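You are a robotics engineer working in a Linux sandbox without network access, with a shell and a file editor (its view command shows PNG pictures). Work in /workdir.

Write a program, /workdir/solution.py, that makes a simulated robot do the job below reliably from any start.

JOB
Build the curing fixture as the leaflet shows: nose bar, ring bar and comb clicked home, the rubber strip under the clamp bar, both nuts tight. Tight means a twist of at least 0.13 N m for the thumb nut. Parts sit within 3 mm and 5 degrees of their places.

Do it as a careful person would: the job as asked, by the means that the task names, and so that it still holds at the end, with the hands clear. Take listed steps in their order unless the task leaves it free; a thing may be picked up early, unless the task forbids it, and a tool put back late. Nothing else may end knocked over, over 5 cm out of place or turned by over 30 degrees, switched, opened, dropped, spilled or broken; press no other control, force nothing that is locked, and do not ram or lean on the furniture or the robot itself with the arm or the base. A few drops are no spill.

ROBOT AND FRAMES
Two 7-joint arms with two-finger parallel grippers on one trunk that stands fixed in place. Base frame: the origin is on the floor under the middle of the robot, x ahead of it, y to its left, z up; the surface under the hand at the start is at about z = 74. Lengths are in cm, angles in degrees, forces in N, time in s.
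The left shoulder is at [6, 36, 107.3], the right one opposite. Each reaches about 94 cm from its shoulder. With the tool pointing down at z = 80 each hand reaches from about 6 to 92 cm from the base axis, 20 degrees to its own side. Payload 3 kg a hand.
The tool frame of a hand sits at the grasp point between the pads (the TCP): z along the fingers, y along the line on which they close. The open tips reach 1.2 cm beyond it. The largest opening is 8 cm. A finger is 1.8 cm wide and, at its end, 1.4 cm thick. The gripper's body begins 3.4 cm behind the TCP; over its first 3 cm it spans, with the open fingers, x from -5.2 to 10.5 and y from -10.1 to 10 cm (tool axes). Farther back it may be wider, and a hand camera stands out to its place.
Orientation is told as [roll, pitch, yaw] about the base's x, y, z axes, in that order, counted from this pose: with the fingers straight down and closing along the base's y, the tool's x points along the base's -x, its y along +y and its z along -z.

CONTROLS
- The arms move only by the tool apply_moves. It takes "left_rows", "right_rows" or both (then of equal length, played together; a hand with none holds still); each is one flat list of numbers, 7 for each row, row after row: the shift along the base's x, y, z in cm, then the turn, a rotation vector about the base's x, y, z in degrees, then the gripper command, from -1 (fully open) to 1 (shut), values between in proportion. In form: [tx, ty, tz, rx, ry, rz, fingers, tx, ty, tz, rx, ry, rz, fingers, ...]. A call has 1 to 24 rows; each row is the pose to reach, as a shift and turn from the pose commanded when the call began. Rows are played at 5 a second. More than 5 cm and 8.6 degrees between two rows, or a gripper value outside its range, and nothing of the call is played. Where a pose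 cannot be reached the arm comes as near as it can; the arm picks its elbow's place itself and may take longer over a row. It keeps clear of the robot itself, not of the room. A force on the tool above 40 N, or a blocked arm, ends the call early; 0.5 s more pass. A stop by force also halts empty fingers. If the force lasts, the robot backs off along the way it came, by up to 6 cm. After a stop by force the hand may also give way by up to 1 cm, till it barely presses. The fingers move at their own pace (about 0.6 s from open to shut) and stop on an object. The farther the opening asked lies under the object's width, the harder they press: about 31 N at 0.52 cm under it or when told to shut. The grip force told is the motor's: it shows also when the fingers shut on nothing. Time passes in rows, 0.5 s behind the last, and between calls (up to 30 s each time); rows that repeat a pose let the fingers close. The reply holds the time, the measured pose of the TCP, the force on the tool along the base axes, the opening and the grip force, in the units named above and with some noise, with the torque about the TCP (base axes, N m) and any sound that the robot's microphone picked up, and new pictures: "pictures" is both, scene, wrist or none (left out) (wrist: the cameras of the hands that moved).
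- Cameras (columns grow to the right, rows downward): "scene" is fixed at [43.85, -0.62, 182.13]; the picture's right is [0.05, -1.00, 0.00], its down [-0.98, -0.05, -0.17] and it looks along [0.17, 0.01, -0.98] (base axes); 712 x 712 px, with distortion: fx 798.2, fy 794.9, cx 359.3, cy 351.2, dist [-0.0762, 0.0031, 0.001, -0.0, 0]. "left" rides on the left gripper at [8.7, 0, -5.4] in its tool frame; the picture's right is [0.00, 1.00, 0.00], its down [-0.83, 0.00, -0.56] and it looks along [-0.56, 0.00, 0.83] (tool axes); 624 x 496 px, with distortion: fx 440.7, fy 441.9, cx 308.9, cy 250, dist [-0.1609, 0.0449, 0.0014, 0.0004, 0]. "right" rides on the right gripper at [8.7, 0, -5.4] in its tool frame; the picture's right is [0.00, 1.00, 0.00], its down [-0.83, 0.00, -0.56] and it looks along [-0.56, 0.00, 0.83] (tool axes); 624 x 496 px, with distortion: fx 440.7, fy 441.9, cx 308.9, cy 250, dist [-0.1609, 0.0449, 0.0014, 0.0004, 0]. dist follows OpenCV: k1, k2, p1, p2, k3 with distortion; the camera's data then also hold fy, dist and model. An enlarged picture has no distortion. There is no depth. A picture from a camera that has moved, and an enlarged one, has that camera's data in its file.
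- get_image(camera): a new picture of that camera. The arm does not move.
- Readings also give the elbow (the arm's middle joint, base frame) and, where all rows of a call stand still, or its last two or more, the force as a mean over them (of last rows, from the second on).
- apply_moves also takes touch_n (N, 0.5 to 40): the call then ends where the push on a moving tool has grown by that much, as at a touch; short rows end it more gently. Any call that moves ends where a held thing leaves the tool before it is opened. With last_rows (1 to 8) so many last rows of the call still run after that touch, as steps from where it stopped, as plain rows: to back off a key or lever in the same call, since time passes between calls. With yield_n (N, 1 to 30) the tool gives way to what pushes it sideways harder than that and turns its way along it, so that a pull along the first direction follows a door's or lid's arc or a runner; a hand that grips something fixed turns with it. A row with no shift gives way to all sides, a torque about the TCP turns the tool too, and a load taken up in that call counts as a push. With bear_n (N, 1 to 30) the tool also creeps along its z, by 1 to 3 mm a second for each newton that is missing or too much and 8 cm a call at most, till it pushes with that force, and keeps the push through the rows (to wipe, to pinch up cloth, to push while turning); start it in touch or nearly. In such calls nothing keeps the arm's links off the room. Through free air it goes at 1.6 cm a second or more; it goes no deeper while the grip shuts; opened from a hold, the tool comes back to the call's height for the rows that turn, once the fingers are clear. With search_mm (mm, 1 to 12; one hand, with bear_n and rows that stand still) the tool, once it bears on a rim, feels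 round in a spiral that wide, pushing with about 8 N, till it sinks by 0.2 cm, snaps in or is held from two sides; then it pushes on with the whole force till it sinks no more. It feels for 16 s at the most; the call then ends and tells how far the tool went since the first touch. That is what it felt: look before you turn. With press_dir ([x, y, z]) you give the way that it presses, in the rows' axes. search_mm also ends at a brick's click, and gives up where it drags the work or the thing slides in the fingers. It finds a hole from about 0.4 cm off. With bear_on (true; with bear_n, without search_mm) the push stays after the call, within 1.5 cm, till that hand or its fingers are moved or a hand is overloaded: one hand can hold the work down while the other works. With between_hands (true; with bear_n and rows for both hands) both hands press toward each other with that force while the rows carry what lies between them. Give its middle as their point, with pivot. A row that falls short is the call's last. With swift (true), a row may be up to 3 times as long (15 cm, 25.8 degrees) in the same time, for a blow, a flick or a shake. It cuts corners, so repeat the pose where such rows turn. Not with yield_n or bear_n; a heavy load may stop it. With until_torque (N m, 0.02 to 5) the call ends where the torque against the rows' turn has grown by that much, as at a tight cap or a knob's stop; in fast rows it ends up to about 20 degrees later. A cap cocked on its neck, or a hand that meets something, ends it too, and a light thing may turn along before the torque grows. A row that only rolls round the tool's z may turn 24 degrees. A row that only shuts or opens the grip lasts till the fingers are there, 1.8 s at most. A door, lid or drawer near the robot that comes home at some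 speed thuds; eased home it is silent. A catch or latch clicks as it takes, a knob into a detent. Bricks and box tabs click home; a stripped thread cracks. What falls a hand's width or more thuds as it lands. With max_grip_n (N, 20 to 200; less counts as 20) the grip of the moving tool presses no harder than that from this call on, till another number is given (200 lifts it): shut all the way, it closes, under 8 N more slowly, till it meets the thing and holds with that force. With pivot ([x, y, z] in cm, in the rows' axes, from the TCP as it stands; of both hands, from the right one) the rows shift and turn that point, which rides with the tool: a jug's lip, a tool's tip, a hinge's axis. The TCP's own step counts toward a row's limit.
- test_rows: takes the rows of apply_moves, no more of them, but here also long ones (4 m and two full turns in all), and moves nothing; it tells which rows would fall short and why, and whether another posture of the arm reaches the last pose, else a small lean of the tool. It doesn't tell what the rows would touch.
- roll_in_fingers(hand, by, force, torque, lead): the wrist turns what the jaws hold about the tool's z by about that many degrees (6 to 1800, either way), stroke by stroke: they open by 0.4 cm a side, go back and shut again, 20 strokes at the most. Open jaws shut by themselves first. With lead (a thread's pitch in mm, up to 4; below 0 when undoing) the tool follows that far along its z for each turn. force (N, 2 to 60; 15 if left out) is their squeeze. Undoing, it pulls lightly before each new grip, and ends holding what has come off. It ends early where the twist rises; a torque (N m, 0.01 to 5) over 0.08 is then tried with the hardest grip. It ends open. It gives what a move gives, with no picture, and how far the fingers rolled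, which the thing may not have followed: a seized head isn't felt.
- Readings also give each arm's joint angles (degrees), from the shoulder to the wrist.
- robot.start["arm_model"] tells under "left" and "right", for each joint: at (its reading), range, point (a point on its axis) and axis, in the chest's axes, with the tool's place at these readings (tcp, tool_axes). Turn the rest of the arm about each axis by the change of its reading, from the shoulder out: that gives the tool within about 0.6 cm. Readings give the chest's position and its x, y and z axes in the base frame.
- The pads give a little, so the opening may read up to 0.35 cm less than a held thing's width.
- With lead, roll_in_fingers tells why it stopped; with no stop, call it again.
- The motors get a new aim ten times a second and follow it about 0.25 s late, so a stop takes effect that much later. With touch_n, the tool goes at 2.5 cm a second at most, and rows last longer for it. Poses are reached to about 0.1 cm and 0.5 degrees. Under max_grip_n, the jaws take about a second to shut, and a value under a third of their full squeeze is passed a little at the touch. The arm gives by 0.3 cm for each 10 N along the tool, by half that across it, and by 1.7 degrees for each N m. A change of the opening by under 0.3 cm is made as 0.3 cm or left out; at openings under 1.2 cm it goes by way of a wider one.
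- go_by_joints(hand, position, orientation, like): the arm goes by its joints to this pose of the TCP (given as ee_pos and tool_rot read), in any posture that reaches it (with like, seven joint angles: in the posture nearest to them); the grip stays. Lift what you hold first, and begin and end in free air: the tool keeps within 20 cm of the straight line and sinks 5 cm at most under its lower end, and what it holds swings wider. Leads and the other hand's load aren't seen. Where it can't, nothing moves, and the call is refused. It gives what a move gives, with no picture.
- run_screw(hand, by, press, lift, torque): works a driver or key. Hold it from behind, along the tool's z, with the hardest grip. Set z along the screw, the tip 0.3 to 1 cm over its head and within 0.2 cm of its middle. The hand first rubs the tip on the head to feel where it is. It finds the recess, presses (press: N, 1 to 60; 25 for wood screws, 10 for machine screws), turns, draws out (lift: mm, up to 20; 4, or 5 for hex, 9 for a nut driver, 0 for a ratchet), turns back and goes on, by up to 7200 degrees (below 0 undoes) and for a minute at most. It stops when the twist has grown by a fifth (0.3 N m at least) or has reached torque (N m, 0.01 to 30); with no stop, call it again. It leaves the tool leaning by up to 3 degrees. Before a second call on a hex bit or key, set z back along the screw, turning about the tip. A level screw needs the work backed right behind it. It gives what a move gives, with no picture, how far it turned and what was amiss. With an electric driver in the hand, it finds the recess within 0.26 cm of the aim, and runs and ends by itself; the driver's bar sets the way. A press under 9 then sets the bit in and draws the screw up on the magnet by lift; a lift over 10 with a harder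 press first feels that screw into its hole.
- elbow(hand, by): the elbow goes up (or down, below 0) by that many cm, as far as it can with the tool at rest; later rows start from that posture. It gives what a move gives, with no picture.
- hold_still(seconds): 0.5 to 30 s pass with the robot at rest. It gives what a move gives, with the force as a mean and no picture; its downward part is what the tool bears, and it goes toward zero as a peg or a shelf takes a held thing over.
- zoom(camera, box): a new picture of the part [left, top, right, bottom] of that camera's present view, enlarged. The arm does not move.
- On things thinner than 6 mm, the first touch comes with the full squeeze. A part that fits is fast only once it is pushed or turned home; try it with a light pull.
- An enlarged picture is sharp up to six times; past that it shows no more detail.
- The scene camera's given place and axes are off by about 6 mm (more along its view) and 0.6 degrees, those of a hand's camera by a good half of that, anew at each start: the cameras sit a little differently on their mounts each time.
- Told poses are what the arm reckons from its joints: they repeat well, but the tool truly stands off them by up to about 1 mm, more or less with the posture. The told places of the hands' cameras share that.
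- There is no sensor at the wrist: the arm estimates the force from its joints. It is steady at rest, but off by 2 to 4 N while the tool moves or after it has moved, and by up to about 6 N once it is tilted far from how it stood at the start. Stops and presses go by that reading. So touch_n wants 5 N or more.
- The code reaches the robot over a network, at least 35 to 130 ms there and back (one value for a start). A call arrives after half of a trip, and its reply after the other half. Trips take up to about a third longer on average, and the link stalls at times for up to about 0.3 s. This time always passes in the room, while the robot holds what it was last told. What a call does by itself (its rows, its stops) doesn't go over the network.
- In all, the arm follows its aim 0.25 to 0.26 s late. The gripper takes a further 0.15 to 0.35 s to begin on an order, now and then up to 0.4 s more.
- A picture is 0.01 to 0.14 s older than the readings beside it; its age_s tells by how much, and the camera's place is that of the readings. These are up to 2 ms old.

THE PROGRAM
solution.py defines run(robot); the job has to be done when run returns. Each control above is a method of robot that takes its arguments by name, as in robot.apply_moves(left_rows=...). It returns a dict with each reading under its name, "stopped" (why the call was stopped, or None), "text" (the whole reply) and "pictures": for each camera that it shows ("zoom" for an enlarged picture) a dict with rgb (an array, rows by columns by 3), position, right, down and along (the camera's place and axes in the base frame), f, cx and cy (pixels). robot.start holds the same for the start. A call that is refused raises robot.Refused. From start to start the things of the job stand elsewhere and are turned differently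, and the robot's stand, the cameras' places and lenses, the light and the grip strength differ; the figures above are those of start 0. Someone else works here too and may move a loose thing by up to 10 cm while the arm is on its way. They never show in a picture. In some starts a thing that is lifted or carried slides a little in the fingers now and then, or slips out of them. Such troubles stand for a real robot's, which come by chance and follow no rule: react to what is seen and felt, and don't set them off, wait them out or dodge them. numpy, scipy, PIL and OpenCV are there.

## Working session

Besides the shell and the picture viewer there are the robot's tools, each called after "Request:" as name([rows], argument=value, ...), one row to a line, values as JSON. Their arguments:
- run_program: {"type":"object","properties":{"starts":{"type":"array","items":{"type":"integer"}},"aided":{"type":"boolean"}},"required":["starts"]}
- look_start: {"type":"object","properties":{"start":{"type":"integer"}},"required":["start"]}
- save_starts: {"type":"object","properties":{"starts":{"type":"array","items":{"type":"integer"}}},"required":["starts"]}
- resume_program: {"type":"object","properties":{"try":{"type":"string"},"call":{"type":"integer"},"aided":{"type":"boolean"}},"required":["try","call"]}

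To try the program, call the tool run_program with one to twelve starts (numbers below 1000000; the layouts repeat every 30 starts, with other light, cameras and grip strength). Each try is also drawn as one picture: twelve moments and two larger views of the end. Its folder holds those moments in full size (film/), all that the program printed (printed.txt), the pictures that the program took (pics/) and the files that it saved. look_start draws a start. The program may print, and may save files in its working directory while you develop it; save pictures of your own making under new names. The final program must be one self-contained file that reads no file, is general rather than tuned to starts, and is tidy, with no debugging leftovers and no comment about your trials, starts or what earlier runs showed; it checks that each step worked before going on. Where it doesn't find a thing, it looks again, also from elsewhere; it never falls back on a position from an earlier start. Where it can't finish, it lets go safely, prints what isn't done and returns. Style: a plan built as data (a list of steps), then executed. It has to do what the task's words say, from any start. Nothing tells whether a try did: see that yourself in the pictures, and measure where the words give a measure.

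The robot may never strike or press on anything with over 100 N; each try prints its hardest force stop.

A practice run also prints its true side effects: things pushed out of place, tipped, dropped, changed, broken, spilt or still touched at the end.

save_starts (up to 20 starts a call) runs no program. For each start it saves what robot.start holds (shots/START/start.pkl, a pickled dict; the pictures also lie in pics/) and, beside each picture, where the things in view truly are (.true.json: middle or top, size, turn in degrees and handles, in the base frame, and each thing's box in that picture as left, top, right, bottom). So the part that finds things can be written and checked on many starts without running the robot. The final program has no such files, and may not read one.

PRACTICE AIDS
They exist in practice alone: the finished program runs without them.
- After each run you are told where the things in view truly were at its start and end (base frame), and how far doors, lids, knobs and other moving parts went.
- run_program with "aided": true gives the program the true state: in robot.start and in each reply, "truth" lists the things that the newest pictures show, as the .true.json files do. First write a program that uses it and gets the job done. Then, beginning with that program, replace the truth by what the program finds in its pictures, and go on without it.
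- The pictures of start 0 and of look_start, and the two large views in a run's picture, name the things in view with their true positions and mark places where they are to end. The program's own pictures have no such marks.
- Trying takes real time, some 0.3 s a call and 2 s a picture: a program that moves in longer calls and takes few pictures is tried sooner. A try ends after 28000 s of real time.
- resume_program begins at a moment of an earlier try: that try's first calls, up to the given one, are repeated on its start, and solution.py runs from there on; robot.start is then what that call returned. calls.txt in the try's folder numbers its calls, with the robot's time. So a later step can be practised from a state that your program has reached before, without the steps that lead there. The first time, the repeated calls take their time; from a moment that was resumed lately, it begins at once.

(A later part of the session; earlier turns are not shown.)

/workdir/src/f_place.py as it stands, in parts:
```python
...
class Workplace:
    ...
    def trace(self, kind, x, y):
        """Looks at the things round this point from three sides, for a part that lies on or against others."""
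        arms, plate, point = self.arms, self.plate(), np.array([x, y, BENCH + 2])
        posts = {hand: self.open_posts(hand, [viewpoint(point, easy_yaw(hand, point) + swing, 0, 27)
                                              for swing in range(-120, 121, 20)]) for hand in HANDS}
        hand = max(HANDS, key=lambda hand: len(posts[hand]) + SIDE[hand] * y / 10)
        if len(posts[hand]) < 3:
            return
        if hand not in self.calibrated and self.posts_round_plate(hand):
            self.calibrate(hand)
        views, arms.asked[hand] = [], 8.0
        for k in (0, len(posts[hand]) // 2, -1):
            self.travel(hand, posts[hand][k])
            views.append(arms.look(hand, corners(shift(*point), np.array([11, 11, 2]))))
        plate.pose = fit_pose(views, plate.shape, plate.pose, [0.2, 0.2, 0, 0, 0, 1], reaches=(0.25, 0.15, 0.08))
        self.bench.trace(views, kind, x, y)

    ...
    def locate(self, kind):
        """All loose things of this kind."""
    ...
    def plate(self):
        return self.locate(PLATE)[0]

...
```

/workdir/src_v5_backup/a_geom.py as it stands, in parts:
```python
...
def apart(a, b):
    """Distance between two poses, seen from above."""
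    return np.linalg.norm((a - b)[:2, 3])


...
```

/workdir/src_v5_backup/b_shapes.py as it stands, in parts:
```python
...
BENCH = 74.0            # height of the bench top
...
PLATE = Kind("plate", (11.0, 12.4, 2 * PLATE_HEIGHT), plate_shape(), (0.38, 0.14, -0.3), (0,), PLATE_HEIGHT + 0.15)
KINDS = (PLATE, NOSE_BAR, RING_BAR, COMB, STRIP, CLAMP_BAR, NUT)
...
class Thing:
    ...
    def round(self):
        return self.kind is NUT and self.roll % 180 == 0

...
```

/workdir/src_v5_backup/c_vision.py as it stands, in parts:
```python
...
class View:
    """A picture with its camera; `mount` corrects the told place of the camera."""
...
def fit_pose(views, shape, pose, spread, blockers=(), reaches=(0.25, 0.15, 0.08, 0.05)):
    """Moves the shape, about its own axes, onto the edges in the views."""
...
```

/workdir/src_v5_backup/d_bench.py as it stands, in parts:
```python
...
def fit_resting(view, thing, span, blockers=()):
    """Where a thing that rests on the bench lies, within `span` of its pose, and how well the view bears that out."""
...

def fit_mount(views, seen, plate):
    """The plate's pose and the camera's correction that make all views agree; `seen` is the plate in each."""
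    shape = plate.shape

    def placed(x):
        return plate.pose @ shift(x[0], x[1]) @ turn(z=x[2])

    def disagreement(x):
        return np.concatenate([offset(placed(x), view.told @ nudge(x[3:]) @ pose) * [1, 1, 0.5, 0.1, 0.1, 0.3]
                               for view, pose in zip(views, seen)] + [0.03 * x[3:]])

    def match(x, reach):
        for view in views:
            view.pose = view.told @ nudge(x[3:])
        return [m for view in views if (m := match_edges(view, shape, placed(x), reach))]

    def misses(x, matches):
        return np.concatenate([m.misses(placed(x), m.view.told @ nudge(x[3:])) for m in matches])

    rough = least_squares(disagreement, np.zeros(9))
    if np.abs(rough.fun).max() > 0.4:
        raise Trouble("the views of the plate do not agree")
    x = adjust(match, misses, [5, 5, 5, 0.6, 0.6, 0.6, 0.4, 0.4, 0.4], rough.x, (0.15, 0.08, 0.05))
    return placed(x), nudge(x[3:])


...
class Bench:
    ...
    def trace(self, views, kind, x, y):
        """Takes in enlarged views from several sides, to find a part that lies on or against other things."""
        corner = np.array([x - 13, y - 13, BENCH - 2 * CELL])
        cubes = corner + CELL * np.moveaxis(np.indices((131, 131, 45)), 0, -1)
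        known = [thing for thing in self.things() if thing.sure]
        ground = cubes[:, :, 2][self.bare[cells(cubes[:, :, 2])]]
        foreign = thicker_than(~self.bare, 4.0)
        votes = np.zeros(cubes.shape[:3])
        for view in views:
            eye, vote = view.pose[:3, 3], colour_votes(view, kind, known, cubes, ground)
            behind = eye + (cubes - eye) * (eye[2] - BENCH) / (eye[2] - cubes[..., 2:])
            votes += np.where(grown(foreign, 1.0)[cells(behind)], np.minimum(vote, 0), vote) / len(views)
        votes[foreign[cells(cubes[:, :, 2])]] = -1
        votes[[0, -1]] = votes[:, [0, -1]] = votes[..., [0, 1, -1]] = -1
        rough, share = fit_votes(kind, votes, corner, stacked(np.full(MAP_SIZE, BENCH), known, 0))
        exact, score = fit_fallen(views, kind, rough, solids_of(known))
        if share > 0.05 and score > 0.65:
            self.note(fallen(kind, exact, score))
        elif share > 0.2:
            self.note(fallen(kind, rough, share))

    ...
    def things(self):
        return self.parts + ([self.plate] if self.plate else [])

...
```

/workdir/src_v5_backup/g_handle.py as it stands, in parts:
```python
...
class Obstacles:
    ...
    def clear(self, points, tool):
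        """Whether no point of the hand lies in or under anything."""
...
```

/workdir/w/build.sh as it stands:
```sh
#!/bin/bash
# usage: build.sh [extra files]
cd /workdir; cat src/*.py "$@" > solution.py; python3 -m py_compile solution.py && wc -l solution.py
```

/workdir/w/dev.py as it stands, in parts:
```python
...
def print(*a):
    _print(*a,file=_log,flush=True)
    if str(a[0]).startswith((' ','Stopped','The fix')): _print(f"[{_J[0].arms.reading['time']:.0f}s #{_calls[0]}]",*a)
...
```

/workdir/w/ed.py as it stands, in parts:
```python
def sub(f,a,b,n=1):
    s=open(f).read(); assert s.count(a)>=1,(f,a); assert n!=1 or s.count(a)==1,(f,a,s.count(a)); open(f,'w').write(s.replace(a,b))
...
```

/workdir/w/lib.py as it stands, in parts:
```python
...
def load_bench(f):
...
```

```bash
cd /workdir; python3 - <<'EOF'
import sys; sys.path.insert(0,'w')
from ed import *
sub('src/d_bench.py','''        known = [thing for thing in self.things() if thing.sure]
        ground''','''        known = [thing for thing in self.things() if thing.sure]
        for thing in known:
            refit(views, thing)
        ground''')
sub('src/d_bench.py','''def fit_mount(views''','''def refit(views, thing):
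    """Corrects the pose of a thing on the bench from those of the views that show it."""
    if thing.kind is PLATE:
        thing.pose = fit_pose(views, thing.shape, thing.pose, [0.2, 0.2, 0, 0, 0, 1], reaches=(0.25, 0.15, 0.08))
    elif not thing.fallen:
        pose, score = max((fit_resting(view, thing, 0.9) for view in views), key=lambda fit: fit[1])
        if score > 0.7:
            thing.pose = pose


def fit_mount(views''')
sub('src/f_place.py','''        plate.pose = fit_pose(views, plate.shape, plate.pose, [0.2, 0.2, 0, 0, 0, 1], reaches=(0.25, 0.15, 0.08))
''','')
sub('src/f_place.py','''        arms, plate, point = self.arms, self.plate(), np.array([x, y, BENCH + 2])
''','''        arms, point = self.arms, np.array([x, y, BENCH + 2])
        self.locate(PLATE)
''')
EOF
cd w; cat > tr3.py <<'EOF'
from lib import *
import lib
fs=[f for a in sys.argv[1:] for f in sorted(glob.glob(a))]
_fv,_ff,_rf=lib.fit_votes,lib.fit_fallen,lib.refit; res=[]
def fv(*a): r=_fv(*a); res.append(r[1]); return r
def ff(*a): r=_ff(*a); res.append(r[1]); res.append(r[0][:3,3]); return r
lib.fit_votes,lib.fit_fallen=fv,ff
for f in fs:
    d=pickle.load(open(f,'rb')); vs=[]
    for x in d['views']: v=View.__new__(View); v.__dict__=x; vs.append(v)
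    out=[]
    for rf in (lambda *a:None,_rf):
        lib.refit=rf; b,_=load_bench(d['bench']); before=[p.pose.copy() for p in b.parts]; parts=list(b.parts); res.clear(); t=time.time()
        b.trace(vs,{k.name:k for k in KINDS}[d['kind']],d['x'],d['y'])
        out.append(f'{res[0]:.2f} {res[1]:.2f} {res[2].round(1)} {time.time()-t:.0f}s')
    print(f[-21:],d['kind'][:5],' -> '.join(out),'moved',np.round([apart(p.pose,q) for p,q in zip(parts,before)],1),flush=True)
EOF
OMP_NUM_THREADS=1 python3 tr3.py '../runs/052*/t00*.pkl' > a1.txt 2>&1 & OMP_NUM_THREADS=1 timeout 400 python3 tr3.py '../runs/043_start17/t00[1-4].pkl' '../runs/043_start2/t00[1-4].pkl' '../runs/043_start7/t00[1-3].pkl' > a2.txt 2>&1; wait; cat a1.txt a2.txt
```

```text
052_start257/t001.pkl thumb 0.17 0.94 [46.2 -5.8 74.9] 15s -> 0.17 0.94 [46.2 -5.8 74.9] 19s moved [0.  0.8 0.4 0.3 0.  0. ]
052_start257/t002.pkl thumb 0.05 0.76 [39.3 20.1 74.2] 16s -> -0.05 0.67 [39.6 20.1 74.1] 19s moved [0.7 0.6 0.5 0.  0.3 0. ]
052_start257/t003.pkl thumb 0.20 0.96 [46.2 -5.8 74.8] 18s -> 0.20 0.96 [46.2 -5.8 74.8] 20s moved [0.8 0.6 0.3 0.2 0.3 0.4]
```

```bash
cd /workdir/w; L=($(ls ../runs/04[23]*/t0*.pkl ../runs/04[23]*/t1*.pkl 2>/dev/null | awk 'NR%3==0' | head -20)); echo ${#L[@]}; OMP_NUM_THREADS=1 timeout 540 python3 tr3.py "${L[@]:0:10}" > a1.txt 2>&1 & OMP_NUM_THREADS=1 timeout 540 python3 tr3.py "${L[@]:10:10}" > a2.txt 2>&1; wait; cat a1.txt a2.txt | cut -c1-170
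```

```text
11
042_start166/t033.pkl rubbe 0.95 0.89 [47.3 -5.3 79.5] 12s -> 0.95 0.89 [47.3 -5.3 79.6] 11s moved [0.  0.2 0.  0. ]
042_start169/t021.pkl ring  0.90 0.88 [51.6  1.3 77.2] 8s -> 0.88 0.89 [51.6  1.3 77.2] 10s moved [0.  0.6 0.  0.5 0.6 0. ]
042_start169/t061.pkl thumb 0.37 0.83 [54.5  7.4 77.7] 20s -> 0.37 0.82 [54.5  7.4 77.7] 20s moved [0.1 0. ]
042_start171/t005.pkl nose  0.86 0.98 [50.7  1.6 77.7] 10s -> 0.85 0.98 [50.7  1.6 77.7] 13s moved [0.4 0.2 0.  0.  0.  0.3 0. ]
042_start171/t030.pkl comb 0.58 0.80 [49.4 -8.3 75.3] 11s -> 0.57 0.82 [49.4 -7.9 75.4] 12s moved [0.  0.  0.5 0.  0. ]
042_start172/t007.pkl nose  0.87 0.97 [47.7 -0.3 77.9] 12s -> 0.87 0.96 [47.7 -0.3 77.9] 14s moved [0.2 0.3 0.  0.1 0.3 0.3 0. ]
042_start172/t052.pkl thumb 0.48 0.92 [51.   8.  78.3] 20s -> 0.48 0.92 [51.   8.  78.3] 19s moved [0.3 0. ]
/043_start17/t031.pkl comb 0.59 0.72 [54.5  2.9 77.8] 10s -> 0.59 0.72 [54.5  3.2 77.8] 12s moved [0.7 0.6 0.9 0.9 0. ]
043_start176/t023.pkl comb 0.81 0.92 [46.4 -4.4 77.3] 11s -> 0.81 0.91 [46.4 -4.4 77.3] 13s moved [0.  0.  0.5 0.  0. ]
s/043_start7/t010.pkl ring  0.90 0.73 [55.6  0.3 77.1] 7s -> 0.90 0.74 [55.6  0.3 77.1] 9s moved [0.5 0.  0.3 0.3 0.1 0. ]
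s/043_start7/t046.pkl thumb 0.41 0.76 [54.   5.8 77.9] 21s -> 0.41 0.75 [54.   5.8 77.9] 18s moved [0.3 0. ]
```

```bash
cd /workdir; rm -rf src_v5_backup; cp -r src src_v5_backup; w/build.sh w/dev.py; awk 'length>120{print FILENAME": "FNR": "$0}' src/*.py
```

```text
2205 solution.py
```

Request:
run_program(starts=[260,261,262,263,264,265,266,267,268,269,286,287])

```text
start 260: the program ran to its end; ended at 1142 s after 691 calls; force stops 1, the hardest at 40 N; side effects: none; picture: runs/053_start260/film.png
truly, at the start (base frame, cm): fixture plate middle [63.1, -3.1, 76.6], turned -70.0 degrees; rubber strip middle [68.2, -19.6, 74.4], turned 45.0 degrees; clamp bar middle [72.5, 14.3, 74.4], turned 54.0 degrees; slotted nose bar middle [78.9, -18.6, 74.4], turned -134.0 degrees; brass ring bar middle [50.8, 0.1, 74.4], turned -102.0 degrees; cord comb middle [80.7, -5.8, 74.5], turned 59.0 degrees; thumb nut middle [74.5, 0.6, 74.7], turned -154.0 degrees; thumb nut middle [80.4, 4.3, 74.7], turned -85.0 degrees; blue connector middle [74.0, 38.0, 77.2], turned -90.0 degrees; beige connector middle [74.0, 41.2, 77.2], turned -90.0 degrees; blue connector middle [74.0, 44.4, 77.2], turned -90.0 degrees; teal connector middle [74.0, 47.6, 77.2], turned -90.0 degrees; connector rack middle [74.0, 46.0, 74.8], turned -90.0 degrees; beige connector middle [74.0, 50.8, 77.2], turned -90.0 degrees
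truly, at the end (base frame, cm): fixture plate middle [55.3, -25.1, 76.6], turned -120.0 degrees; rubber strip middle [68.2, -19.6, 74.4], turned 45.0 degrees; clamp bar middle [72.5, 14.3, 74.4], turned 54.0 degrees; slotted nose bar middle [59.4, -27.5, 77.2], turned -120.0 degrees; brass ring bar middle [56.7, -25.9, 77.2], turned 60.0 degrees; cord comb middle [54.1, -24.4, 77.7], turned 60.0 degrees; thumb nut middle [74.5, 0.6, 74.7], turned -154.0 degrees; thumb nut middle [80.4, 4.3, 74.7], turned -85.0 degrees; blue connector middle [74.0, 38.0, 77.2], turned -90.0 degrees; beige connector middle [74.0, 41.2, 77.2], turned -90.0 degrees; blue connector middle [74.0, 44.4, 77.2], turned -90.0 degrees; teal connector middle [74.0, 47.6, 77.2], turned -90.0 degrees; beige connector middle [74.0, 50.8, 77.2], turned -90.0 degrees; connector rack middle [74.0, 46.0, 74.8], turned -90.0 degrees; holder knob middle [83.5, 50.0, 75.4], turned -90.0 degrees
[60s #37]   the ring bar slipped out of the left hand
[255s #156]  push comb ('comb', array([-2.57,  1.55]), 'right', '(80.93,-5.21,74.55 h58.9)', '(78.36,-3.67,74.55 h58.9)')
[279s #169]  push comb ('comb', array([-3.25,  1.3 ]), 'right', '(78.39,-4.27,74.55 h68.2)', '(77.36,-3.43,74.55 h33.2)')
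[320s #187]  trace comb 0.91 0.85 90 (-25.94,-3.09,-2.13 h-117.8) tilt [ 0.   -0.06] t019
[389s #215]   the comb slipped out of the right hand
[419s #229]   the comb slipped out of the right hand
[520s #292]  trace comb 0.46 0.70 0 (0.04,-1.42,1.18 h-179.7) tilt [-0.01  0.15] t030
[583s #318]  trace comb 0.51 0.67 0 (-0.01,-1.50,1.21 h-179.9) tilt [-0.   -0.03] t031
[615s #330]   the right arm was stopped: stopped in row 1 (right hand): the force on the tool passed its limit at 40 N (the readings are from after the stop); the commanded pose is now the measured one
[674s #370]   the plate is nowhere to be seen
[731s #409]   the plate is nowhere to be seen
[788s #448]   the plate is nowhere to be seen
[844s #487]   the plate is nowhere to be seen
[901s #527]   the plate is nowhere to be seen
[957s #566]   the plate is nowhere to be seen
[1014s #605]   the plate is nowhere to be seen
[1071s #644]   the plate is nowhere to be seen
[1129s #684]   the plate is nowhere to be seen
[1142s #691] Stopped: the plate is nowhere to be seen. Not done: stand the comb in its pocket; click the comb home; lay the rubber strip over the studs; lay the clamp bar on the strip; set the first nut on its stud; run the first nut down; set the second nut on its stud; run the second nut down; tighten the first nut; tighten the second nut; try the first nut again; make sure that all catches still hold; take the hands clear

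start 261: the program ran to its end; ended at 1244 s after 614 calls; force stops 0; side effects: none; picture: runs/053_start261/film.png
truly, at the start (base frame, cm): fixture plate middle [63.1, -3.9, 76.6], turned 108.0 degrees; rubber strip middle [63.7, 11.8, 74.4], turned 2.0 degrees; clamp bar middle [76.5, 12.5, 74.4], turned -80.0 degrees; slotted nose bar middle [64.6, -28.0, 74.4], turned -149.0 degrees; brass ring bar middle [68.4, 20.3, 74.4], turned -135.0 degrees; cord comb middle [77.5, -15.7, 74.5], turned 133.0 degrees; thumb nut middle [74.7, -5.9, 74.7], turned 7.0 degrees; thumb nut middle [67.2, -15.1, 74.7], turned -77.0 degrees; blue connector middle [74.0, 38.0, 77.2], turned -90.0 degrees; beige connector middle [74.0, 41.2, 77.2], turned -90.0 degrees
truly, at the end (base frame, cm): fixture plate middle [49.1, -2.0, 76.6], turned -9.0 degrees; rubber strip middle [48.3, -6.6, 77.1], turned -9.0 degrees; clamp bar middle [48.3, -6.5, 77.9], turned -10.0 degrees; slotted nose bar middle [49.9, 2.8, 77.2], turned 171.0 degrees; brass ring bar middle [49.4, -0.4, 77.2], turned -9.0 degrees; cord comb middle [48.9, -3.3, 77.7], turned -10.0 degrees; thumb nut middle [44.2, -5.9, 79.0], turned 14.0 degrees; thumb nut middle [52.5, -7.3, 79.0], turned -18.0 degrees; blue connector middle [74.0, 38.0, 77.2], turned -90.0 degrees; beige connector middle [74.0, 41.2, 77.2], turned -90.0 degrees; connector rack middle [74.0, 46.0, 74.8], turned -90.0 degrees
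[432s #265]   the thumb nut slipped out of the right hand
[1244s #614] The fixture is built.

start 262: the program ran to its end; ended at 1224 s after 611 calls; force stops 0; side effects: none; picture: runs/053_start262/film.png
truly, at the start (base frame, cm): fixture plate middle [47.4, -18.8, 76.6], turned -102.0 degrees; rubber strip middle [59.2, -16.2, 74.4], turned -107.0 degrees; clamp bar middle [35.9, -1.4, 74.4], turned 56.0 degrees; slotted nose bar middle [57.9, 9.0, 74.4], turned -98.0 degrees; brass ring bar middle [54.7, 20.9, 74.4], turned 54.0 degrees; cord comb middle [50.0, 2.0, 74.5], turned -69.0 degrees; thumb nut middle [44.7, -6.2, 74.7], turned 49.0 degrees; thumb nut middle [60.2, -2.2, 74.7], turned 151.0 degrees; blue connector middle [59.0, 33.0, 77.2], turned -90.0 degrees; beige connector middle [59.0, 36.2, 77.2], turned -90.0 degrees; blue connector middle [59.0, 39.4, 77.2], turned -90.0 degrees; teal connector middle [59.0, 42.6, 77.2], turned -90.0 degrees; leaflet middle [86.1, -5.6, 87.3], turned -97.0 degrees; connector rack middle [59.0, 41.0, 74.8], turned -90.0 degrees; holder knob middle [68.5, 45.0, 75.4], turned -90.0 degrees
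truly, at the end (base frame, cm): fixture plate middle [47.0, 3.8, 76.6], turned 178.0 degrees; rubber strip middle [47.2, 8.5, 77.1], turned -2.0 degrees; clamp bar middle [47.2, 8.5, 77.9], turned 178.0 degrees; slotted nose bar middle [46.8, -1.0, 77.2], turned 178.0 degrees; brass ring bar middle [46.9, 2.2, 77.2], turned -2.0 degrees; cord comb middle [47.0, 5.2, 77.7], turned -2.0 degrees; thumb nut middle [51.4, 8.3, 79.0], turned -31.0 degrees; thumb nut middle [43.0, 8.6, 79.0], turned 54.0 degrees; beige connector middle [59.0, 36.2, 77.2], turned -90.0 degrees; blue connector middle [59.0, 39.4, 77.2], turned -90.0 degrees; blue connector middle [59.0, 33.0, 77.2], turned -90.0 degrees; teal connector middle [59.0, 42.6, 77.2], turned -90.0 degrees; connector rack middle [59.0, 41.0, 74.8], turned -90.0 degrees
[99s #56]   the plate slipped out of the right hand
[1224s #611] The fixture is built.

start 263: the program ran to its end; ended at 1247 s after 628 calls; force stops 0; side effects: none; picture: runs/053_start263/film.png
truly, at the start (base frame, cm): fixture plate middle [47.2, -0.8, 76.6], turned -95.0 degrees; rubber strip middle [53.5, 16.2, 74.4], turned 167.0 degrees; clamp bar middle [65.6, 27.0, 74.4], turned 91.0 degrees; slotted nose bar middle [60.3, -15.5, 74.4], turned 5.0 degrees; brass ring bar middle [43.0, 13.8, 74.4], turned -56.0 degrees; cord comb middle [59.4, 6.5, 74.5], turned -39.0 degrees; thumb nut middle [67.7, -7.9, 74.7], turned 95.0 degrees; thumb nut middle [59.9, -5.0, 74.7], turned 59.0 degrees; leaflet middle [84.0, -0.9, 87.3], turned -88.0 degrees; blue connector middle [59.0, 43.0, 77.2], turned -90.0 degrees; beige connector middle [59.0, 46.2, 77.2], turned -90.0 degrees; blue connector middle [59.0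, 49.4, 77.2], turned -90.0 degrees; teal connector middle [59.0, 52.6, 77.2], turned -90.0 degrees; connector rack middle [59.0, 51.0, 74.8], turned -90.0 degrees; holder knob middle [68.5, 55.0, 75.4], turned -90.0 degrees
truly, at the end (base frame, cm): fixture plate middle [46.3, -3.5, 76.6], turned 178.0 degrees; rubber strip middle [46.5, 1.2, 77.1], turned 177.0 degrees; clamp bar middle [46.5, 1.2, 77.9], turned 177.0 degrees; slotted nose bar middle [46.1, -8.3, 77.2], turned -2.0 degrees; brass ring bar middle [46.2, -5.1, 77.2], turned 178.0 degrees; cord comb middle [46.4, -2.1, 77.7], turned -2.0 degrees; thumb nut middle [42.3, 1.4, 79.0], turned -110.0 degrees; thumb nut middle [50.7, 1.0, 79.0], turned -99.0 degrees; blue connector middle [59.0, 43.0, 77.2], turned -90.0 degrees; beige connector middle [59.0, 46.2, 77.2], turned -90.0 degrees; blue connector middle [59.0, 49.4, 77.2], turned -90.0 degrees; teal connector middle [59.0, 52.6, 77.2], turned -90.0 degrees; connector rack middle [59.0, 51.0, 74.8], turned -90.0 degrees; beige connector middle [59.0, 55.8, 77.2], turned -90.0 degrees; holder knob middle [68.5, 55.0, 75.4], turned -90.0 degrees; teal connector middle [59.0, 59.0, 77.2], turned -90.0 degrees
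[561s #291]   the thumb nut slipped out of the right hand
[594s #307]   the thumb nut slipped out of the right hand
[627s #324]   the thumb nut slipped out of the right hand
[1247s #628] The fixture is built.

start 264: the program ran to its end; ended at 1170 s after 609 calls; force stops 0; side effects: none; picture: runs/053_start264/film.png
truly, at the start (base frame, cm): fixture plate middle [45.7, 0.0, 76.6], turned 47.0 degrees; rubber strip middle [68.3, 0.7, 74.4], turned 87.0 degrees; clamp bar middle [70.0, 30.6, 74.4], turned 39.0 degrees; slotted nose bar middle [54.3, -12.7, 74.4], turned -154.0 degrees; brass ring bar middle [54.4, 16.5, 74.4], turned 16.0 degrees; cord comb middle [59.4, -19.8, 74.5], turned -162.0 degrees; thumb nut middle [56.8, 0.9, 74.7], turned 96.0 degrees; thumb nut middle [42.5, -12.9, 74.7], turned -116.0 degrees; blue connector middle [59.0, 43.0, 77.2], turned -90.0 degrees; beige connector middle [59.0, 46.2, 77.2], turned -90.0 degrees; blue connector middle [59.0, 49.4, 77.2], turned -90.0 degrees; teal connector middle [59.0, 52.6, 77.2], turned -90.0 degrees; connector rack middle [59.0, 51.0, 74.8], turned -90.0 degrees; beige connector middle [59.0, 55.8, 77.2], turned -90.0 degrees; teal connector middle [59.0, 59.0, 77.2], turned -90.0 degrees; holder knob middle [68.5, 55.0, 75.4], turned -90.0 degrees
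truly, at the end (base frame, cm): fixture plate middle [45.5, 0.8, 76.6], turned -9.0 degrees; rubber strip middle [44.8, -3.9, 77.1], turned -9.0 degrees; clamp bar middle [44.8, -3.8, 77.9], turned 171.0 degrees; slotted nose bar middle [46.2, 5.6, 77.2], turned -9.0 degrees; brass ring bar middle [45.7, 2.4, 77.2], turned -9.0 degrees; cord comb middle [45.3, -0.6, 77.7], turned 171.0 degrees; thumb nut middle [49.0, -4.5, 79.0], turned -144.0 degrees; thumb nut middle [40.7, -3.2, 79.0], turned 85.0 degrees; blue connector middle [59.0, 43.0, 77.2], turned -90.0 degrees; beige connector middle [59.0, 46.2, 77.2], turned -90.0 degrees; blue connector middle [59.0, 49.4, 77.2], turned -90.0 degrees; connector rack middle [59.0, 51.0, 74.8], turned -90.0 degrees
[277s #182]  push rubber strip ('rubber strip', array([-5.99,  0.35]), 'left', '(68.16,0.76,74.40 h86.6)', '(62.17,1.12,74.40 h86.6)')
[1170s #609] The fixture is built.

start 265: the program ran to its end; ended at 1124 s after 543 calls; force stops 0; side effects: none; picture: runs/053_start265/film.png
truly, at the start (base frame, cm): fixture plate middle [49.7, -16.7, 76.6], turned -14.0 degrees; rubber strip middle [66.2, -10.6, 74.4], turned 179.0 degrees; clamp bar middle [56.6, -3.3, 74.4], turned -168.0 degrees; slotted nose bar middle [64.0, -30.6, 74.4], turned 54.0 degrees; brass ring bar middle [66.0, 7.2, 74.4], turned 70.0 degrees; cord comb middle [53.4, 8.3, 74.5], turned -144.0 degrees; thumb nut middle [48.4, -36.0, 74.7], turned 177.0 degrees; thumb nut middle [59.2, -15.4, 74.7], turned -147.0 degrees; blue connector middle [59.0, 33.0, 77.2], turned -90.0 degrees; beige connector middle [59.0, 36.2, 77.2], turned -90.0 degrees; blue connector middle [59.0, 39.4, 77.2], turned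 -90.0 degrees; teal connector middle [59.0, 42.6, 77.2], turned -90.0 degrees; connector rack middle [59.0, 41.0, 74.8], turned -90.0 degrees
truly, at the end (base frame, cm): fixture plate middle [44.7, -8.6, 76.6], turned -13.0 degrees; rubber strip middle [43.7, -13.1, 77.1], turned 167.0 degrees; clamp bar middle [43.7, -13.1, 77.9], turned 167.0 degrees; slotted nose bar middle [45.7, -3.9, 77.2], turned -13.0 degrees; brass ring bar middle [45.0, -7.0, 77.2], turned -13.0 degrees; cord comb middle [44.4, -9.9, 77.7], turned 167.0 degrees; thumb nut middle [47.8, -14.1, 79.0], turned -66.0 degrees; thumb nut middle [39.6, -12.2, 79.0], turned -144.0 degrees; beige connector middle [59.0, 36.2, 77.2], turned -90.0 degrees; blue connector middle [59.0, 33.0, 77.2], turned -90.0 degrees; connector rack middle [59.0, 41.0, 74.8], turned -90.0 degrees; leaflet middle [85.0, -13.3, 87.3], turned -96.0 degrees
[1124s #543] The fixture is built.

start 266: the program ran to its end; ended at 1313 s after 651 calls; force stops 0; side effects: none; picture: runs/053_start266/film.png
truly, at the start (base frame, cm): fixture plate middle [67.5, 1.0, 76.6], turned -90.0 degrees; rubber strip middle [72.6, 25.0, 74.4], turned 64.0 degrees; clamp bar middle [80.6, 25.4, 74.4], turned 119.0 degrees; slotted nose bar middle [46.3, -0.2, 74.4], turned 119.0 degrees; brass ring bar middle [79.2, 8.1, 74.4], turned -63.0 degrees; cord comb middle [65.8, -18.0, 74.5], turned 52.0 degrees; thumb nut middle [65.8, 14.4, 74.7], turned 172.0 degrees; thumb nut middle [66.4, -10.9, 74.7], turned -119.0 degrees; blue connector middle [69.0, 43.0, 77.2], turned -90.0 degrees; beige connector middle [69.0, 46.2, 77.2], turned -90.0 degrees; blue connector middle [69.0, 49.4, 77.2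], turned -90.0 degrees; teal connector middle [69.0, 52.6, 77.2], turned -90.0 degrees; connector rack middle [69.0, 51.0, 74.8], turned -90.0 degrees; beige connector middle [69.0, 55.8, 77.2], turned -90.0 degrees; teal connector middle [69.0, 59.0, 77.2], turned -90.0 degrees; holder knob middle [78.5, 55.0, 75.4], turned -90.0 degrees
truly, at the end (base frame, cm): fixture plate middle [48.9, 0.2, 76.6], turned -9.0 degrees; rubber strip middle [48.2, -4.5, 77.1], turned 171.0 degrees; clamp bar middle [48.2, -4.4, 77.9], turned 170.0 degrees; slotted nose bar middle [49.7, 5.0, 77.2], turned 171.0 degrees; brass ring bar middle [49.2, 1.8, 77.2], turned -9.0 degrees; cord comb middle [48.7, -1.1, 77.7], turned -9.0 degrees; thumb nut middle [44.0, -3.7, 79.0], turned -21.0 degrees; thumb nut middle [52.3, -5.1, 79.0], turned 6.0 degrees
[186s #109]  push ring bar ('ring bar', array([-5.35, -2.71]), 'left', '(79.23,8.16,74.45 h116.9)', '(73.88,5.45,74.45 h116.9)')
[226s #133]   the ring bar slipped out of the left hand
[1312s #651] The fixture is built.

start 267: the program ran to its end; ended at 1235 s after 621 calls; force stops 0; side effects: none; picture: runs/053_start267/film.png
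truly, at the start (base frame, cm): fixture plate middle [61.7, -3.3, 76.6], turned 38.0 degrees; rubber strip middle [38.9, 0.4, 74.4], turned -27.0 degrees; clamp bar middle [67.7, 9.5, 74.4], turned -8.0 degrees; slotted nose bar middle [42.9, 9.6, 74.4], turned -19.0 degrees; brass ring bar middle [43.2, -8.6, 74.4], turned 22.0 degrees; cord comb middle [50.1, -3.3, 74.5], turned -92.0 degrees; thumb nut middle [67.6, -20.9, 74.7], turned 93.0 degrees; thumb nut middle [50.1, -26.5, 74.7], turned -116.0 degrees; blue connector middle [59.0, 38.0, 77.2], turned -90.0 degrees; beige connector middle [59.0, 41.2, 77.2], turned -90.0 degrees; blue connector middle [59.0, 44.4, 77.2], turned -90.0 degrees; teal connector middle [59.0, 47.6, 77.2], turned -90.0 degrees; connector rack middle [59.0, 46.0, 74.8], turned -90.0 degrees; beige connector middle [59.0, 50.8, 77.2], turned -90.0 degrees
truly, at the end (base frame, cm): fixture plate middle [55.3, -0.9, 76.6], turned -10.0 degrees; rubber strip middle [54.5, -5.6, 77.1], turned 169.0 degrees; clamp bar middle [54.5, -5.6, 77.9], turned -11.0 degrees; slotted nose bar middle [56.2, 3.8, 77.2], turned 170.0 degrees; brass ring bar middle [55.6, 0.6, 77.2], turned 170.0 degrees; cord comb middle [55.1, -2.3, 77.7], turned 170.0 degrees; thumb nut middle [58.6, -6.3, 79.0], turned -22.0 degrees; thumb nut middle [50.3, -4.8, 79.0], turned -71.0 degrees; blue connector middle [59.0, 38.0, 77.2], turned -90.0 degrees; beige connector middle [59.0, 41.2, 77.2], turned -90.0 degrees; blue connector middle [59.0, 44.4, 77.2], turned -90.0 degrees; teal connector middle [59.0, 47.6, 77.2], turned -90.0 degrees; beige connector middle [59.0, 50.8, 77.2], turned -90.0 degrees; connector rack middle [59.0, 46.0, 74.8], turned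 -90.0 degrees; teal connector middle [59.0, 54.0, 77.2], turned -90.0 degrees; holder knob middle [68.5, 50.0, 75.4], turned -90.0 degrees
[334s #209]   the comb does not go in
[338s #211]   the comb slipped out of the right hand
[1235s #621] The fixture is built.

start 268: the program ran to its end; ended at 1093 s after 552 calls; force stops 0; side effects: none; picture: runs/053_start268/film.png
truly, at the start (base frame, cm): fixture plate middle [56.9, -0.4, 76.6], turned 105.0 degrees; rubber strip middle [44.9, 17.6, 74.4], turned -94.0 degrees; clamp bar middle [71.6, 12.7, 74.4], turned 57.0 degrees; slotted nose bar middle [45.1, -11.9, 74.4], turned 158.0 degrees; brass ring bar middle [72.4, 4.6, 74.4], turned 179.0 degrees; cord comb middle [48.3, -22.8, 74.5], turned 85.0 degrees; thumb nut middle [72.5, -10.4, 74.7], turned 157.0 degrees; thumb nut middle [60.7, -15.3, 74.7], turned -11.0 degrees; blue connector middle [64.0, 38.0, 77.2], turned -90.0 degrees; beige connector middle [64.0, 41.2, 77.2], turned -90.0 degrees; blue connector middle [64.0, 44.4, 77.2], turned -90.0 degrees; teal connector middle [64.0, 47.6, 77.2], turned -90.0 degrees; connector rack middle [64.0, 46.0, 74.8], turned -90.0 degrees; beige connector middle [64.0, 50.8, 77.2], turned -90.0 degrees; holder knob middle [73.5, 50.0, 75.4], turned -90.0 degrees
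truly, at the end (base frame, cm): fixture plate middle [49.1, -0.4, 76.6], turned 177.0 degrees; rubber strip middle [49.3, 4.2, 77.1], turned 177.0 degrees; clamp bar middle [49.3, 4.3, 77.9], turned 177.0 degrees; slotted nose bar middle [48.8, -5.2, 77.2], turned 177.0 degrees; brass ring bar middle [49.0, -2.0, 77.2], turned 177.0 degrees; cord comb middle [49.2, 1.0, 77.7], turned -3.0 degrees; thumb nut middle [45.2, 4.5, 79.0], turned 102.0 degrees; thumb nut middle [53.6, 4.0, 79.0], turned -127.0 degrees; blue connector middle [64.0, 38.0, 77.2], turned -90.0 degrees; connector rack middle [64.0, 46.0, 74.8], turned -90.0 degrees; leaflet middle [89.4, -13.3, 87.3], turned -90.0 degrees
[1093s #552] The fixture is built.

start 269: the program ran to its end; ended at 1159 s after 590 calls; force stops 0; side effects: none; picture: runs/053_start269/film.png
truly, at the start (base frame, cm): fixture plate middle [61.4, -8.1, 76.6], turned -164.0 degrees; rubber strip middle [52.5, 8.3, 74.4], turned -94.0 degrees; clamp bar middle [41.2, 5.9, 74.4], turned 24.0 degrees; slotted nose bar middle [38.2, -25.3, 74.4], turned 1.0 degrees; brass ring bar middle [42.8, -13.2, 74.4], turned -64.0 degrees; cord comb middle [47.5, -29.6, 74.5], turned 101.0 degrees; thumb nut middle [64.5, -27.8, 74.7], turned -145.0 degrees; thumb nut middle [54.8, -22.3, 74.7], turned -100.0 degrees; leaflet middle [85.0, -16.0, 87.3], turned -92.0 degrees
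truly, at the end (base frame, cm): fixture plate middle [51.7, -7.1, 76.6], turned 180.0 degrees; rubber strip middle [51.7, -2.3, 77.1], turned 180.0 degrees; clamp bar middle [51.7, -2.3, 77.9], turned 0.0 degrees; slotted nose bar middle [51.7, -11.9, 77.2], turned -1.0 degrees; brass ring bar middle [51.7, -8.7, 77.2], turned 0.0 degrees; cord comb middle [51.7, -5.7, 77.7], turned 0.0 degrees; thumb nut middle [47.5, -2.3, 79.0], turned 141.0 degrees; thumb nut middle [55.9, -2.4, 79.0], turned 163.0 degrees; beige connector middle [59.0, 36.2, 77.2], turned -90.0 degrees; blue connector middle [59.0, 39.4, 77.2], turned -90.0 degrees; blue connector middle [59.0, 33.0, 77.2], turned -90.0 degrees; teal connector middle [59.0, 42.6, 77.2], turned -90.0 degrees; connector rack middle [59.0, 41.0, 74.8], turned -90.0 degrees; holder knob middle [68.5, 45.0, 75.4], turned -90.0 degrees; leaflet middle [85.0, -16.0, 87.3], turned -92.0 degrees
[140s #77]   the nose bar slipped out of the left hand
[179s #98]   the nose bar slipped out of the left hand
[1159s #590] The fixture is built.

start 286: the program ran to its end; ended at 1204 s after 591 calls; force stops 0; side effects: none; picture: runs/053_start286/film.png
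truly, at the start (base frame, cm): fixture plate middle [62.3, -7.5, 76.6], turned 153.0 degrees; rubber strip middle [54.4, 20.9, 74.4], turned 58.0 degrees; clamp bar middle [65.5, 19.9, 74.4], turned -111.0 degrees; slotted nose bar middle [40.3, -18.4, 74.4], turned 30.0 degrees; brass ring bar middle [64.0, 7.2, 74.4], turned -9.0 degrees; cord comb middle [52.1, -25.8, 74.5], turned -30.0 degrees; thumb nut middle [68.0, -31.4, 74.7], turned 163.0 degrees; thumb nut middle [56.6, -19.8, 74.7], turned -83.0 degrees; blue connector middle [59.0, 38.0, 77.2], turned -90.0 degrees; beige connector middle [59.0, 41.2, 77.2], turned -90.0 degrees; blue connector middle [59.0, 44.4, 77.2], turned -90.0 degrees; leaflet middle [85.2, 2.6, 87.3], turned -92.0 degrees; teal connector middle [59.0, 47.6, 77.2], turned -90.0 degrees; connector rack middle [59.0, 46.0, 74.8], turned -90.0 degrees; holder knob middle [68.5, 50.0, 75.4], turned -90.0 degrees
truly, at the end (base frame, cm): fixture plate middle [47.5, -0.1, 76.6], turned -15.0 degrees; rubber strip middle [46.3, -4.7, 77.1], turned -15.0 degrees; clamp bar middle [46.3, -4.6, 77.9], turned -15.0 degrees; slotted nose bar middle [48.7, 4.6, 77.2], turned 165.0 degrees; brass ring bar middle [47.9, 1.5, 77.2], turned -15.0 degrees; cord comb middle [47.1, -1.4, 77.7], turned -15.0 degrees; thumb nut middle [50.3, -5.7, 79.0], turned 19.0 degrees; thumb nut middle [42.2, -3.6, 79.0], turned -98.0 degrees; blue connector middle [59.0, 38.0, 77.2], turned -90.0 degrees; beige connector middle [59.0, 41.2, 77.2], turned -90.0 degrees; blue connector middle [59.0, 44.4, 77.2], turned -90.0 degrees; teal connector middle [59.0, 47.6, 77.2], turned -90.0 degrees; connector rack middle [59.0, 46.0, 74.8], turned -90.0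 degrees
[324s #202]   the left hand met something on its way down
[1204s #591] The fixture is built.

start 287: the program ran to its end; ended at 1169 s after 592 calls; force stops 0; side effects: none; picture: runs/053_start287/film.png
truly, at the start (base frame, cm): fixture plate middle [61.1, 2.6, 76.6], turned -176.0 degrees; rubber strip middle [57.5, 19.2, 74.4], turned 28.0 degrees; clamp bar middle [63.0, 25.9, 74.4], turned 10.0 degrees; slotted nose bar middle [42.6, 22.1, 74.4], turned -147.0 degrees; brass ring bar middle [41.2, 8.0, 74.4], turned -75.0 degrees; cord comb middle [53.4, -11.2, 74.5], turned -13.0 degrees; thumb nut middle [61.9, -8.7, 74.7], turned -65.0 degrees; thumb nut middle [51.8, 1.3, 74.7], turned 78.0 degrees; blue connector middle [59.0, 48.0, 77.2], turned -90.0 degrees; beige connector middle [59.0, 51.2, 77.2], turned -90.0 degrees
truly, at the end (base frame, cm): fixture plate middle [51.2, 3.4, 76.6], turned -178.0 degrees; rubber strip middle [51.1, 8.1, 77.1], turned -178.0 degrees; clamp bar middle [51.0, 8.1, 77.9], turned 2.0 degrees; slotted nose bar middle [51.4, -1.4, 77.2], turned -178.0 degrees; brass ring bar middle [51.3, 1.8, 77.2], turned -178.0 degrees; cord comb middle [51.2, 4.8, 77.7], turned 2.0 degrees; thumb nut middle [55.2, 8.2, 79.0], turned 172.0 degrees; thumb nut middle [46.8, 7.9, 79.0], turned -132.0 degrees; blue connector middle [59.0, 48.0, 77.2], turned -90.0 degrees; beige connector middle [59.0, 51.2, 77.2], turned -90.0 degrees; blue connector middle [59.0, 54.4, 77.2], turned -90.0 degrees; teal connector middle [59.0, 57.6, 77.2], turned -90.0 degrees; connector rack middle [59.0, 56.0, 74.8], turned -90.0 degrees; beige connector middle [59.0, 60.8, 77.2], turned -90.0 degrees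; holder knob middle [68.5, 60.0, 75.4], turned -90.0 degrees; teal connector middle [59.0, 64.0, 77.2], turned -90.0 degrees
[365s #234]   the left hand shut to 0.0 cm on a part of 1.6 cm
[1169s #592] The fixture is built.
```

```bash
cd /workdir; cp w/solution_v4.py solution.py; cd runs/053_start260; sed -n '/comb slipped/,/nowhere/p' log.txt | grep -v "look_over" | cut -c1-215 | head -75
```

```text
  the comb slipped out of the right hand
  [389s #215] note comb 90 0.00 (47.72,12.30,74.55 h90.4) False
  [399s #220] note plate 0 0.89 (49.55,-6.03,76.70 h179.6) True
  [399s #221] note comb 90 0.94 (47.66,12.37,74.55 h90.2) True
  [399s #221] approach comb  right [ 0.   0.   0.9  0.  -0.   0. ] open 3.2 -4 56.2
  [409s #223] sight comb 90 0.81 (47.69,12.33,74.55 h90.3) moved [-0.04 -0.02  0.08] o021
  [418s #228] take right comb w 1.7 pose [ 0.01 -0.08 -0.87 -0.   -0.    0.31] seen-pose [ 0.01 -0.    0.01 -0.05 -0.47 -0.03] True [0.92, 0.6, 0.59] roll 90 stripes 0.0
  [419s #229] apply_moves right {} pos [47.67, 12.27, 77.92] F [1.4, -0.5, -2.4] w 0.0   stopped in row 2 (right hand): the held thing left the tool; the commanded pose is now the
  the comb slipped out of the right hand
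  [419s #229] note comb 90 0.00 (47.75,12.28,74.55 h90.4) False
  [428s #234] note plate 0 0.90 (49.55,-6.04,76.70 h179.6) True
  [428s #235] note comb 90 0.93 (47.69,12.35,74.55 h90.2) True
  [428s #235] approach comb  right [ 0.   0.   0.9  0.  -0.   0. ] open 3.2 -4 56.2
  [439s #237] sight comb 90 0.81 (47.74,12.31,74.55 h90.2) moved [-0.04 -0.06  0.04] o022
  [446s #242] take right comb w 1.7 pose [-0.02 -0.06 -0.89  0.   -0.    0.32] seen-pose [ 0.01 -0.    0.01 -0.05 -0.58 -0.03] True [0.93, 0.6, 0.59] roll 90 stripes 0.0
  [452s #246] load comb True [0.9, 0.9] corr [ 0.01 -0.03 -0.02  0.01 -0.    0.09] o023
  [474s #262] take right comb w 1.04 pose [ 0.31 -0.07 -1.11 -0.    0.   -0.02] seen-pose [-0.13 -0.    0.09  0.08  1.12 -0.04] True [0.75, 0.84, 0.83] roll 0 stripes 1.0
  [490s #269] load comb True [0.62, 0.71] corr [-0.06  0.06 -0.37 -0.09  0.1   0.02] o024
  [490s #269] sight plate 0 0.97 (49.46,-6.07,76.70 h179.6) moved [ 0.09  0.03 -0.03] o025
  [492s #273] load comb True [0.8, 0.71] corr [ 0.03  0.02  0.44 -0.06  0.77  0.09] o026
  [492s #273] sight plate 0 0.97 (49.50,-6.06,76.70 h179.5) moved [-0.02 -0.02 -0.07] o027
  [495s #276] lower right (49.24,-4.66,78.81 h179.5) mouth 0.42
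  [497s #277] apply_moves right {'bear_n': 10} pos [49.34, -4.65, 78.95] F [0.7, -1.5, 10.9] w 1.04  snap 
  [497s #277] lowered to [-0.1   0.01 -0.14  0.11 -0.04  0.03]
  [499s #279] note comb 0 0.00 (49.62,-4.63,77.92 h-0.4) False
  [502s #282] sight plate 0 0.95 (49.45,-6.06,76.70 h179.7) moved [0.07 0.02 0.03] o028
  [502s #282] seat comb foot None [0.6]
  [505s #284] sight plate 0 0.85 (49.49,-6.08,76.70 h179.7) moved [-0.02  0.01 -0.02] o029
  [505s #284] seat comb foot None [0.64]
  [520s #292] note comb 0 0.70 (49.46,-4.64,77.88 h0.1) True
 trace comb 0.46 0.70 0 (0.04,-1.42,1.18 h-179.7) tilt [-0.01  0.15] t030
  [520s #292] approach comb FALLEN right [-0.01  0.2   1.28 -8.71 -0.44  0.03] open 2.76 -81 45.4
  [543s #299] take right comb w 1.04 pose [ 0.    0.   -1.29  8.71  0.44 -0.03] seen-pose () False [0.62, 0.67, 0.69] roll 0 stripes 1.0
  [544s #300] put_down right comb (47.60,12.39,76.26 h-90.0)
  [552s #305] apply_moves right {'touch_n': 8} pos [47.58, 12.35, 79.19] F [1.4, 0.8, -0.7] w 1.04   stopped in row 3 (right hand): the force on the tool changed by as much as was asked; the 
  [554s #306] note comb 0 0.00 (47.58,12.36,74.90 h89.7) False
  [563s #311] note plate 0 0.91 (48.94,12.19,76.70 h-90.4) True
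  [583s #318] note comb 0 0.67 (47.47,12.16,77.91 h89.7) True
 trace comb 0.51 0.67 0 (-0.01,-1.50,1.21 h-179.9) tilt [-0.   -0.03] t031
  [583s #318] approach comb FALLEN right [-0.   -0.03  1.3   1.47 -0.17 -0.  ] open 2.55 -5 55.3
  [610s #326] take right comb w 1.04 pose [-0.    0.   -1.19 -1.47  0.17  0.  ] seen-pose () False [0.62, 0.61, 0.62] roll 0 stripes 1.0
  [610s #327] put_down right comb (49.20,-6.80,76.10 h-90.0)
  [615s #330] apply_moves right {} pos [49.19, -6.89, 78.98] F [0.8, 1.2, -1.1] w 1.04   stopped in row 1 (right hand): the force on the tool passed its limit at 40 N (the reading
  the right arm was stopped: stopped in row 1 (right hand): the force on the tool passed its limit at 40 N (the readings are from after the stop); the commanded pose is now the measured one
  the plate is nowhere to be seen
```

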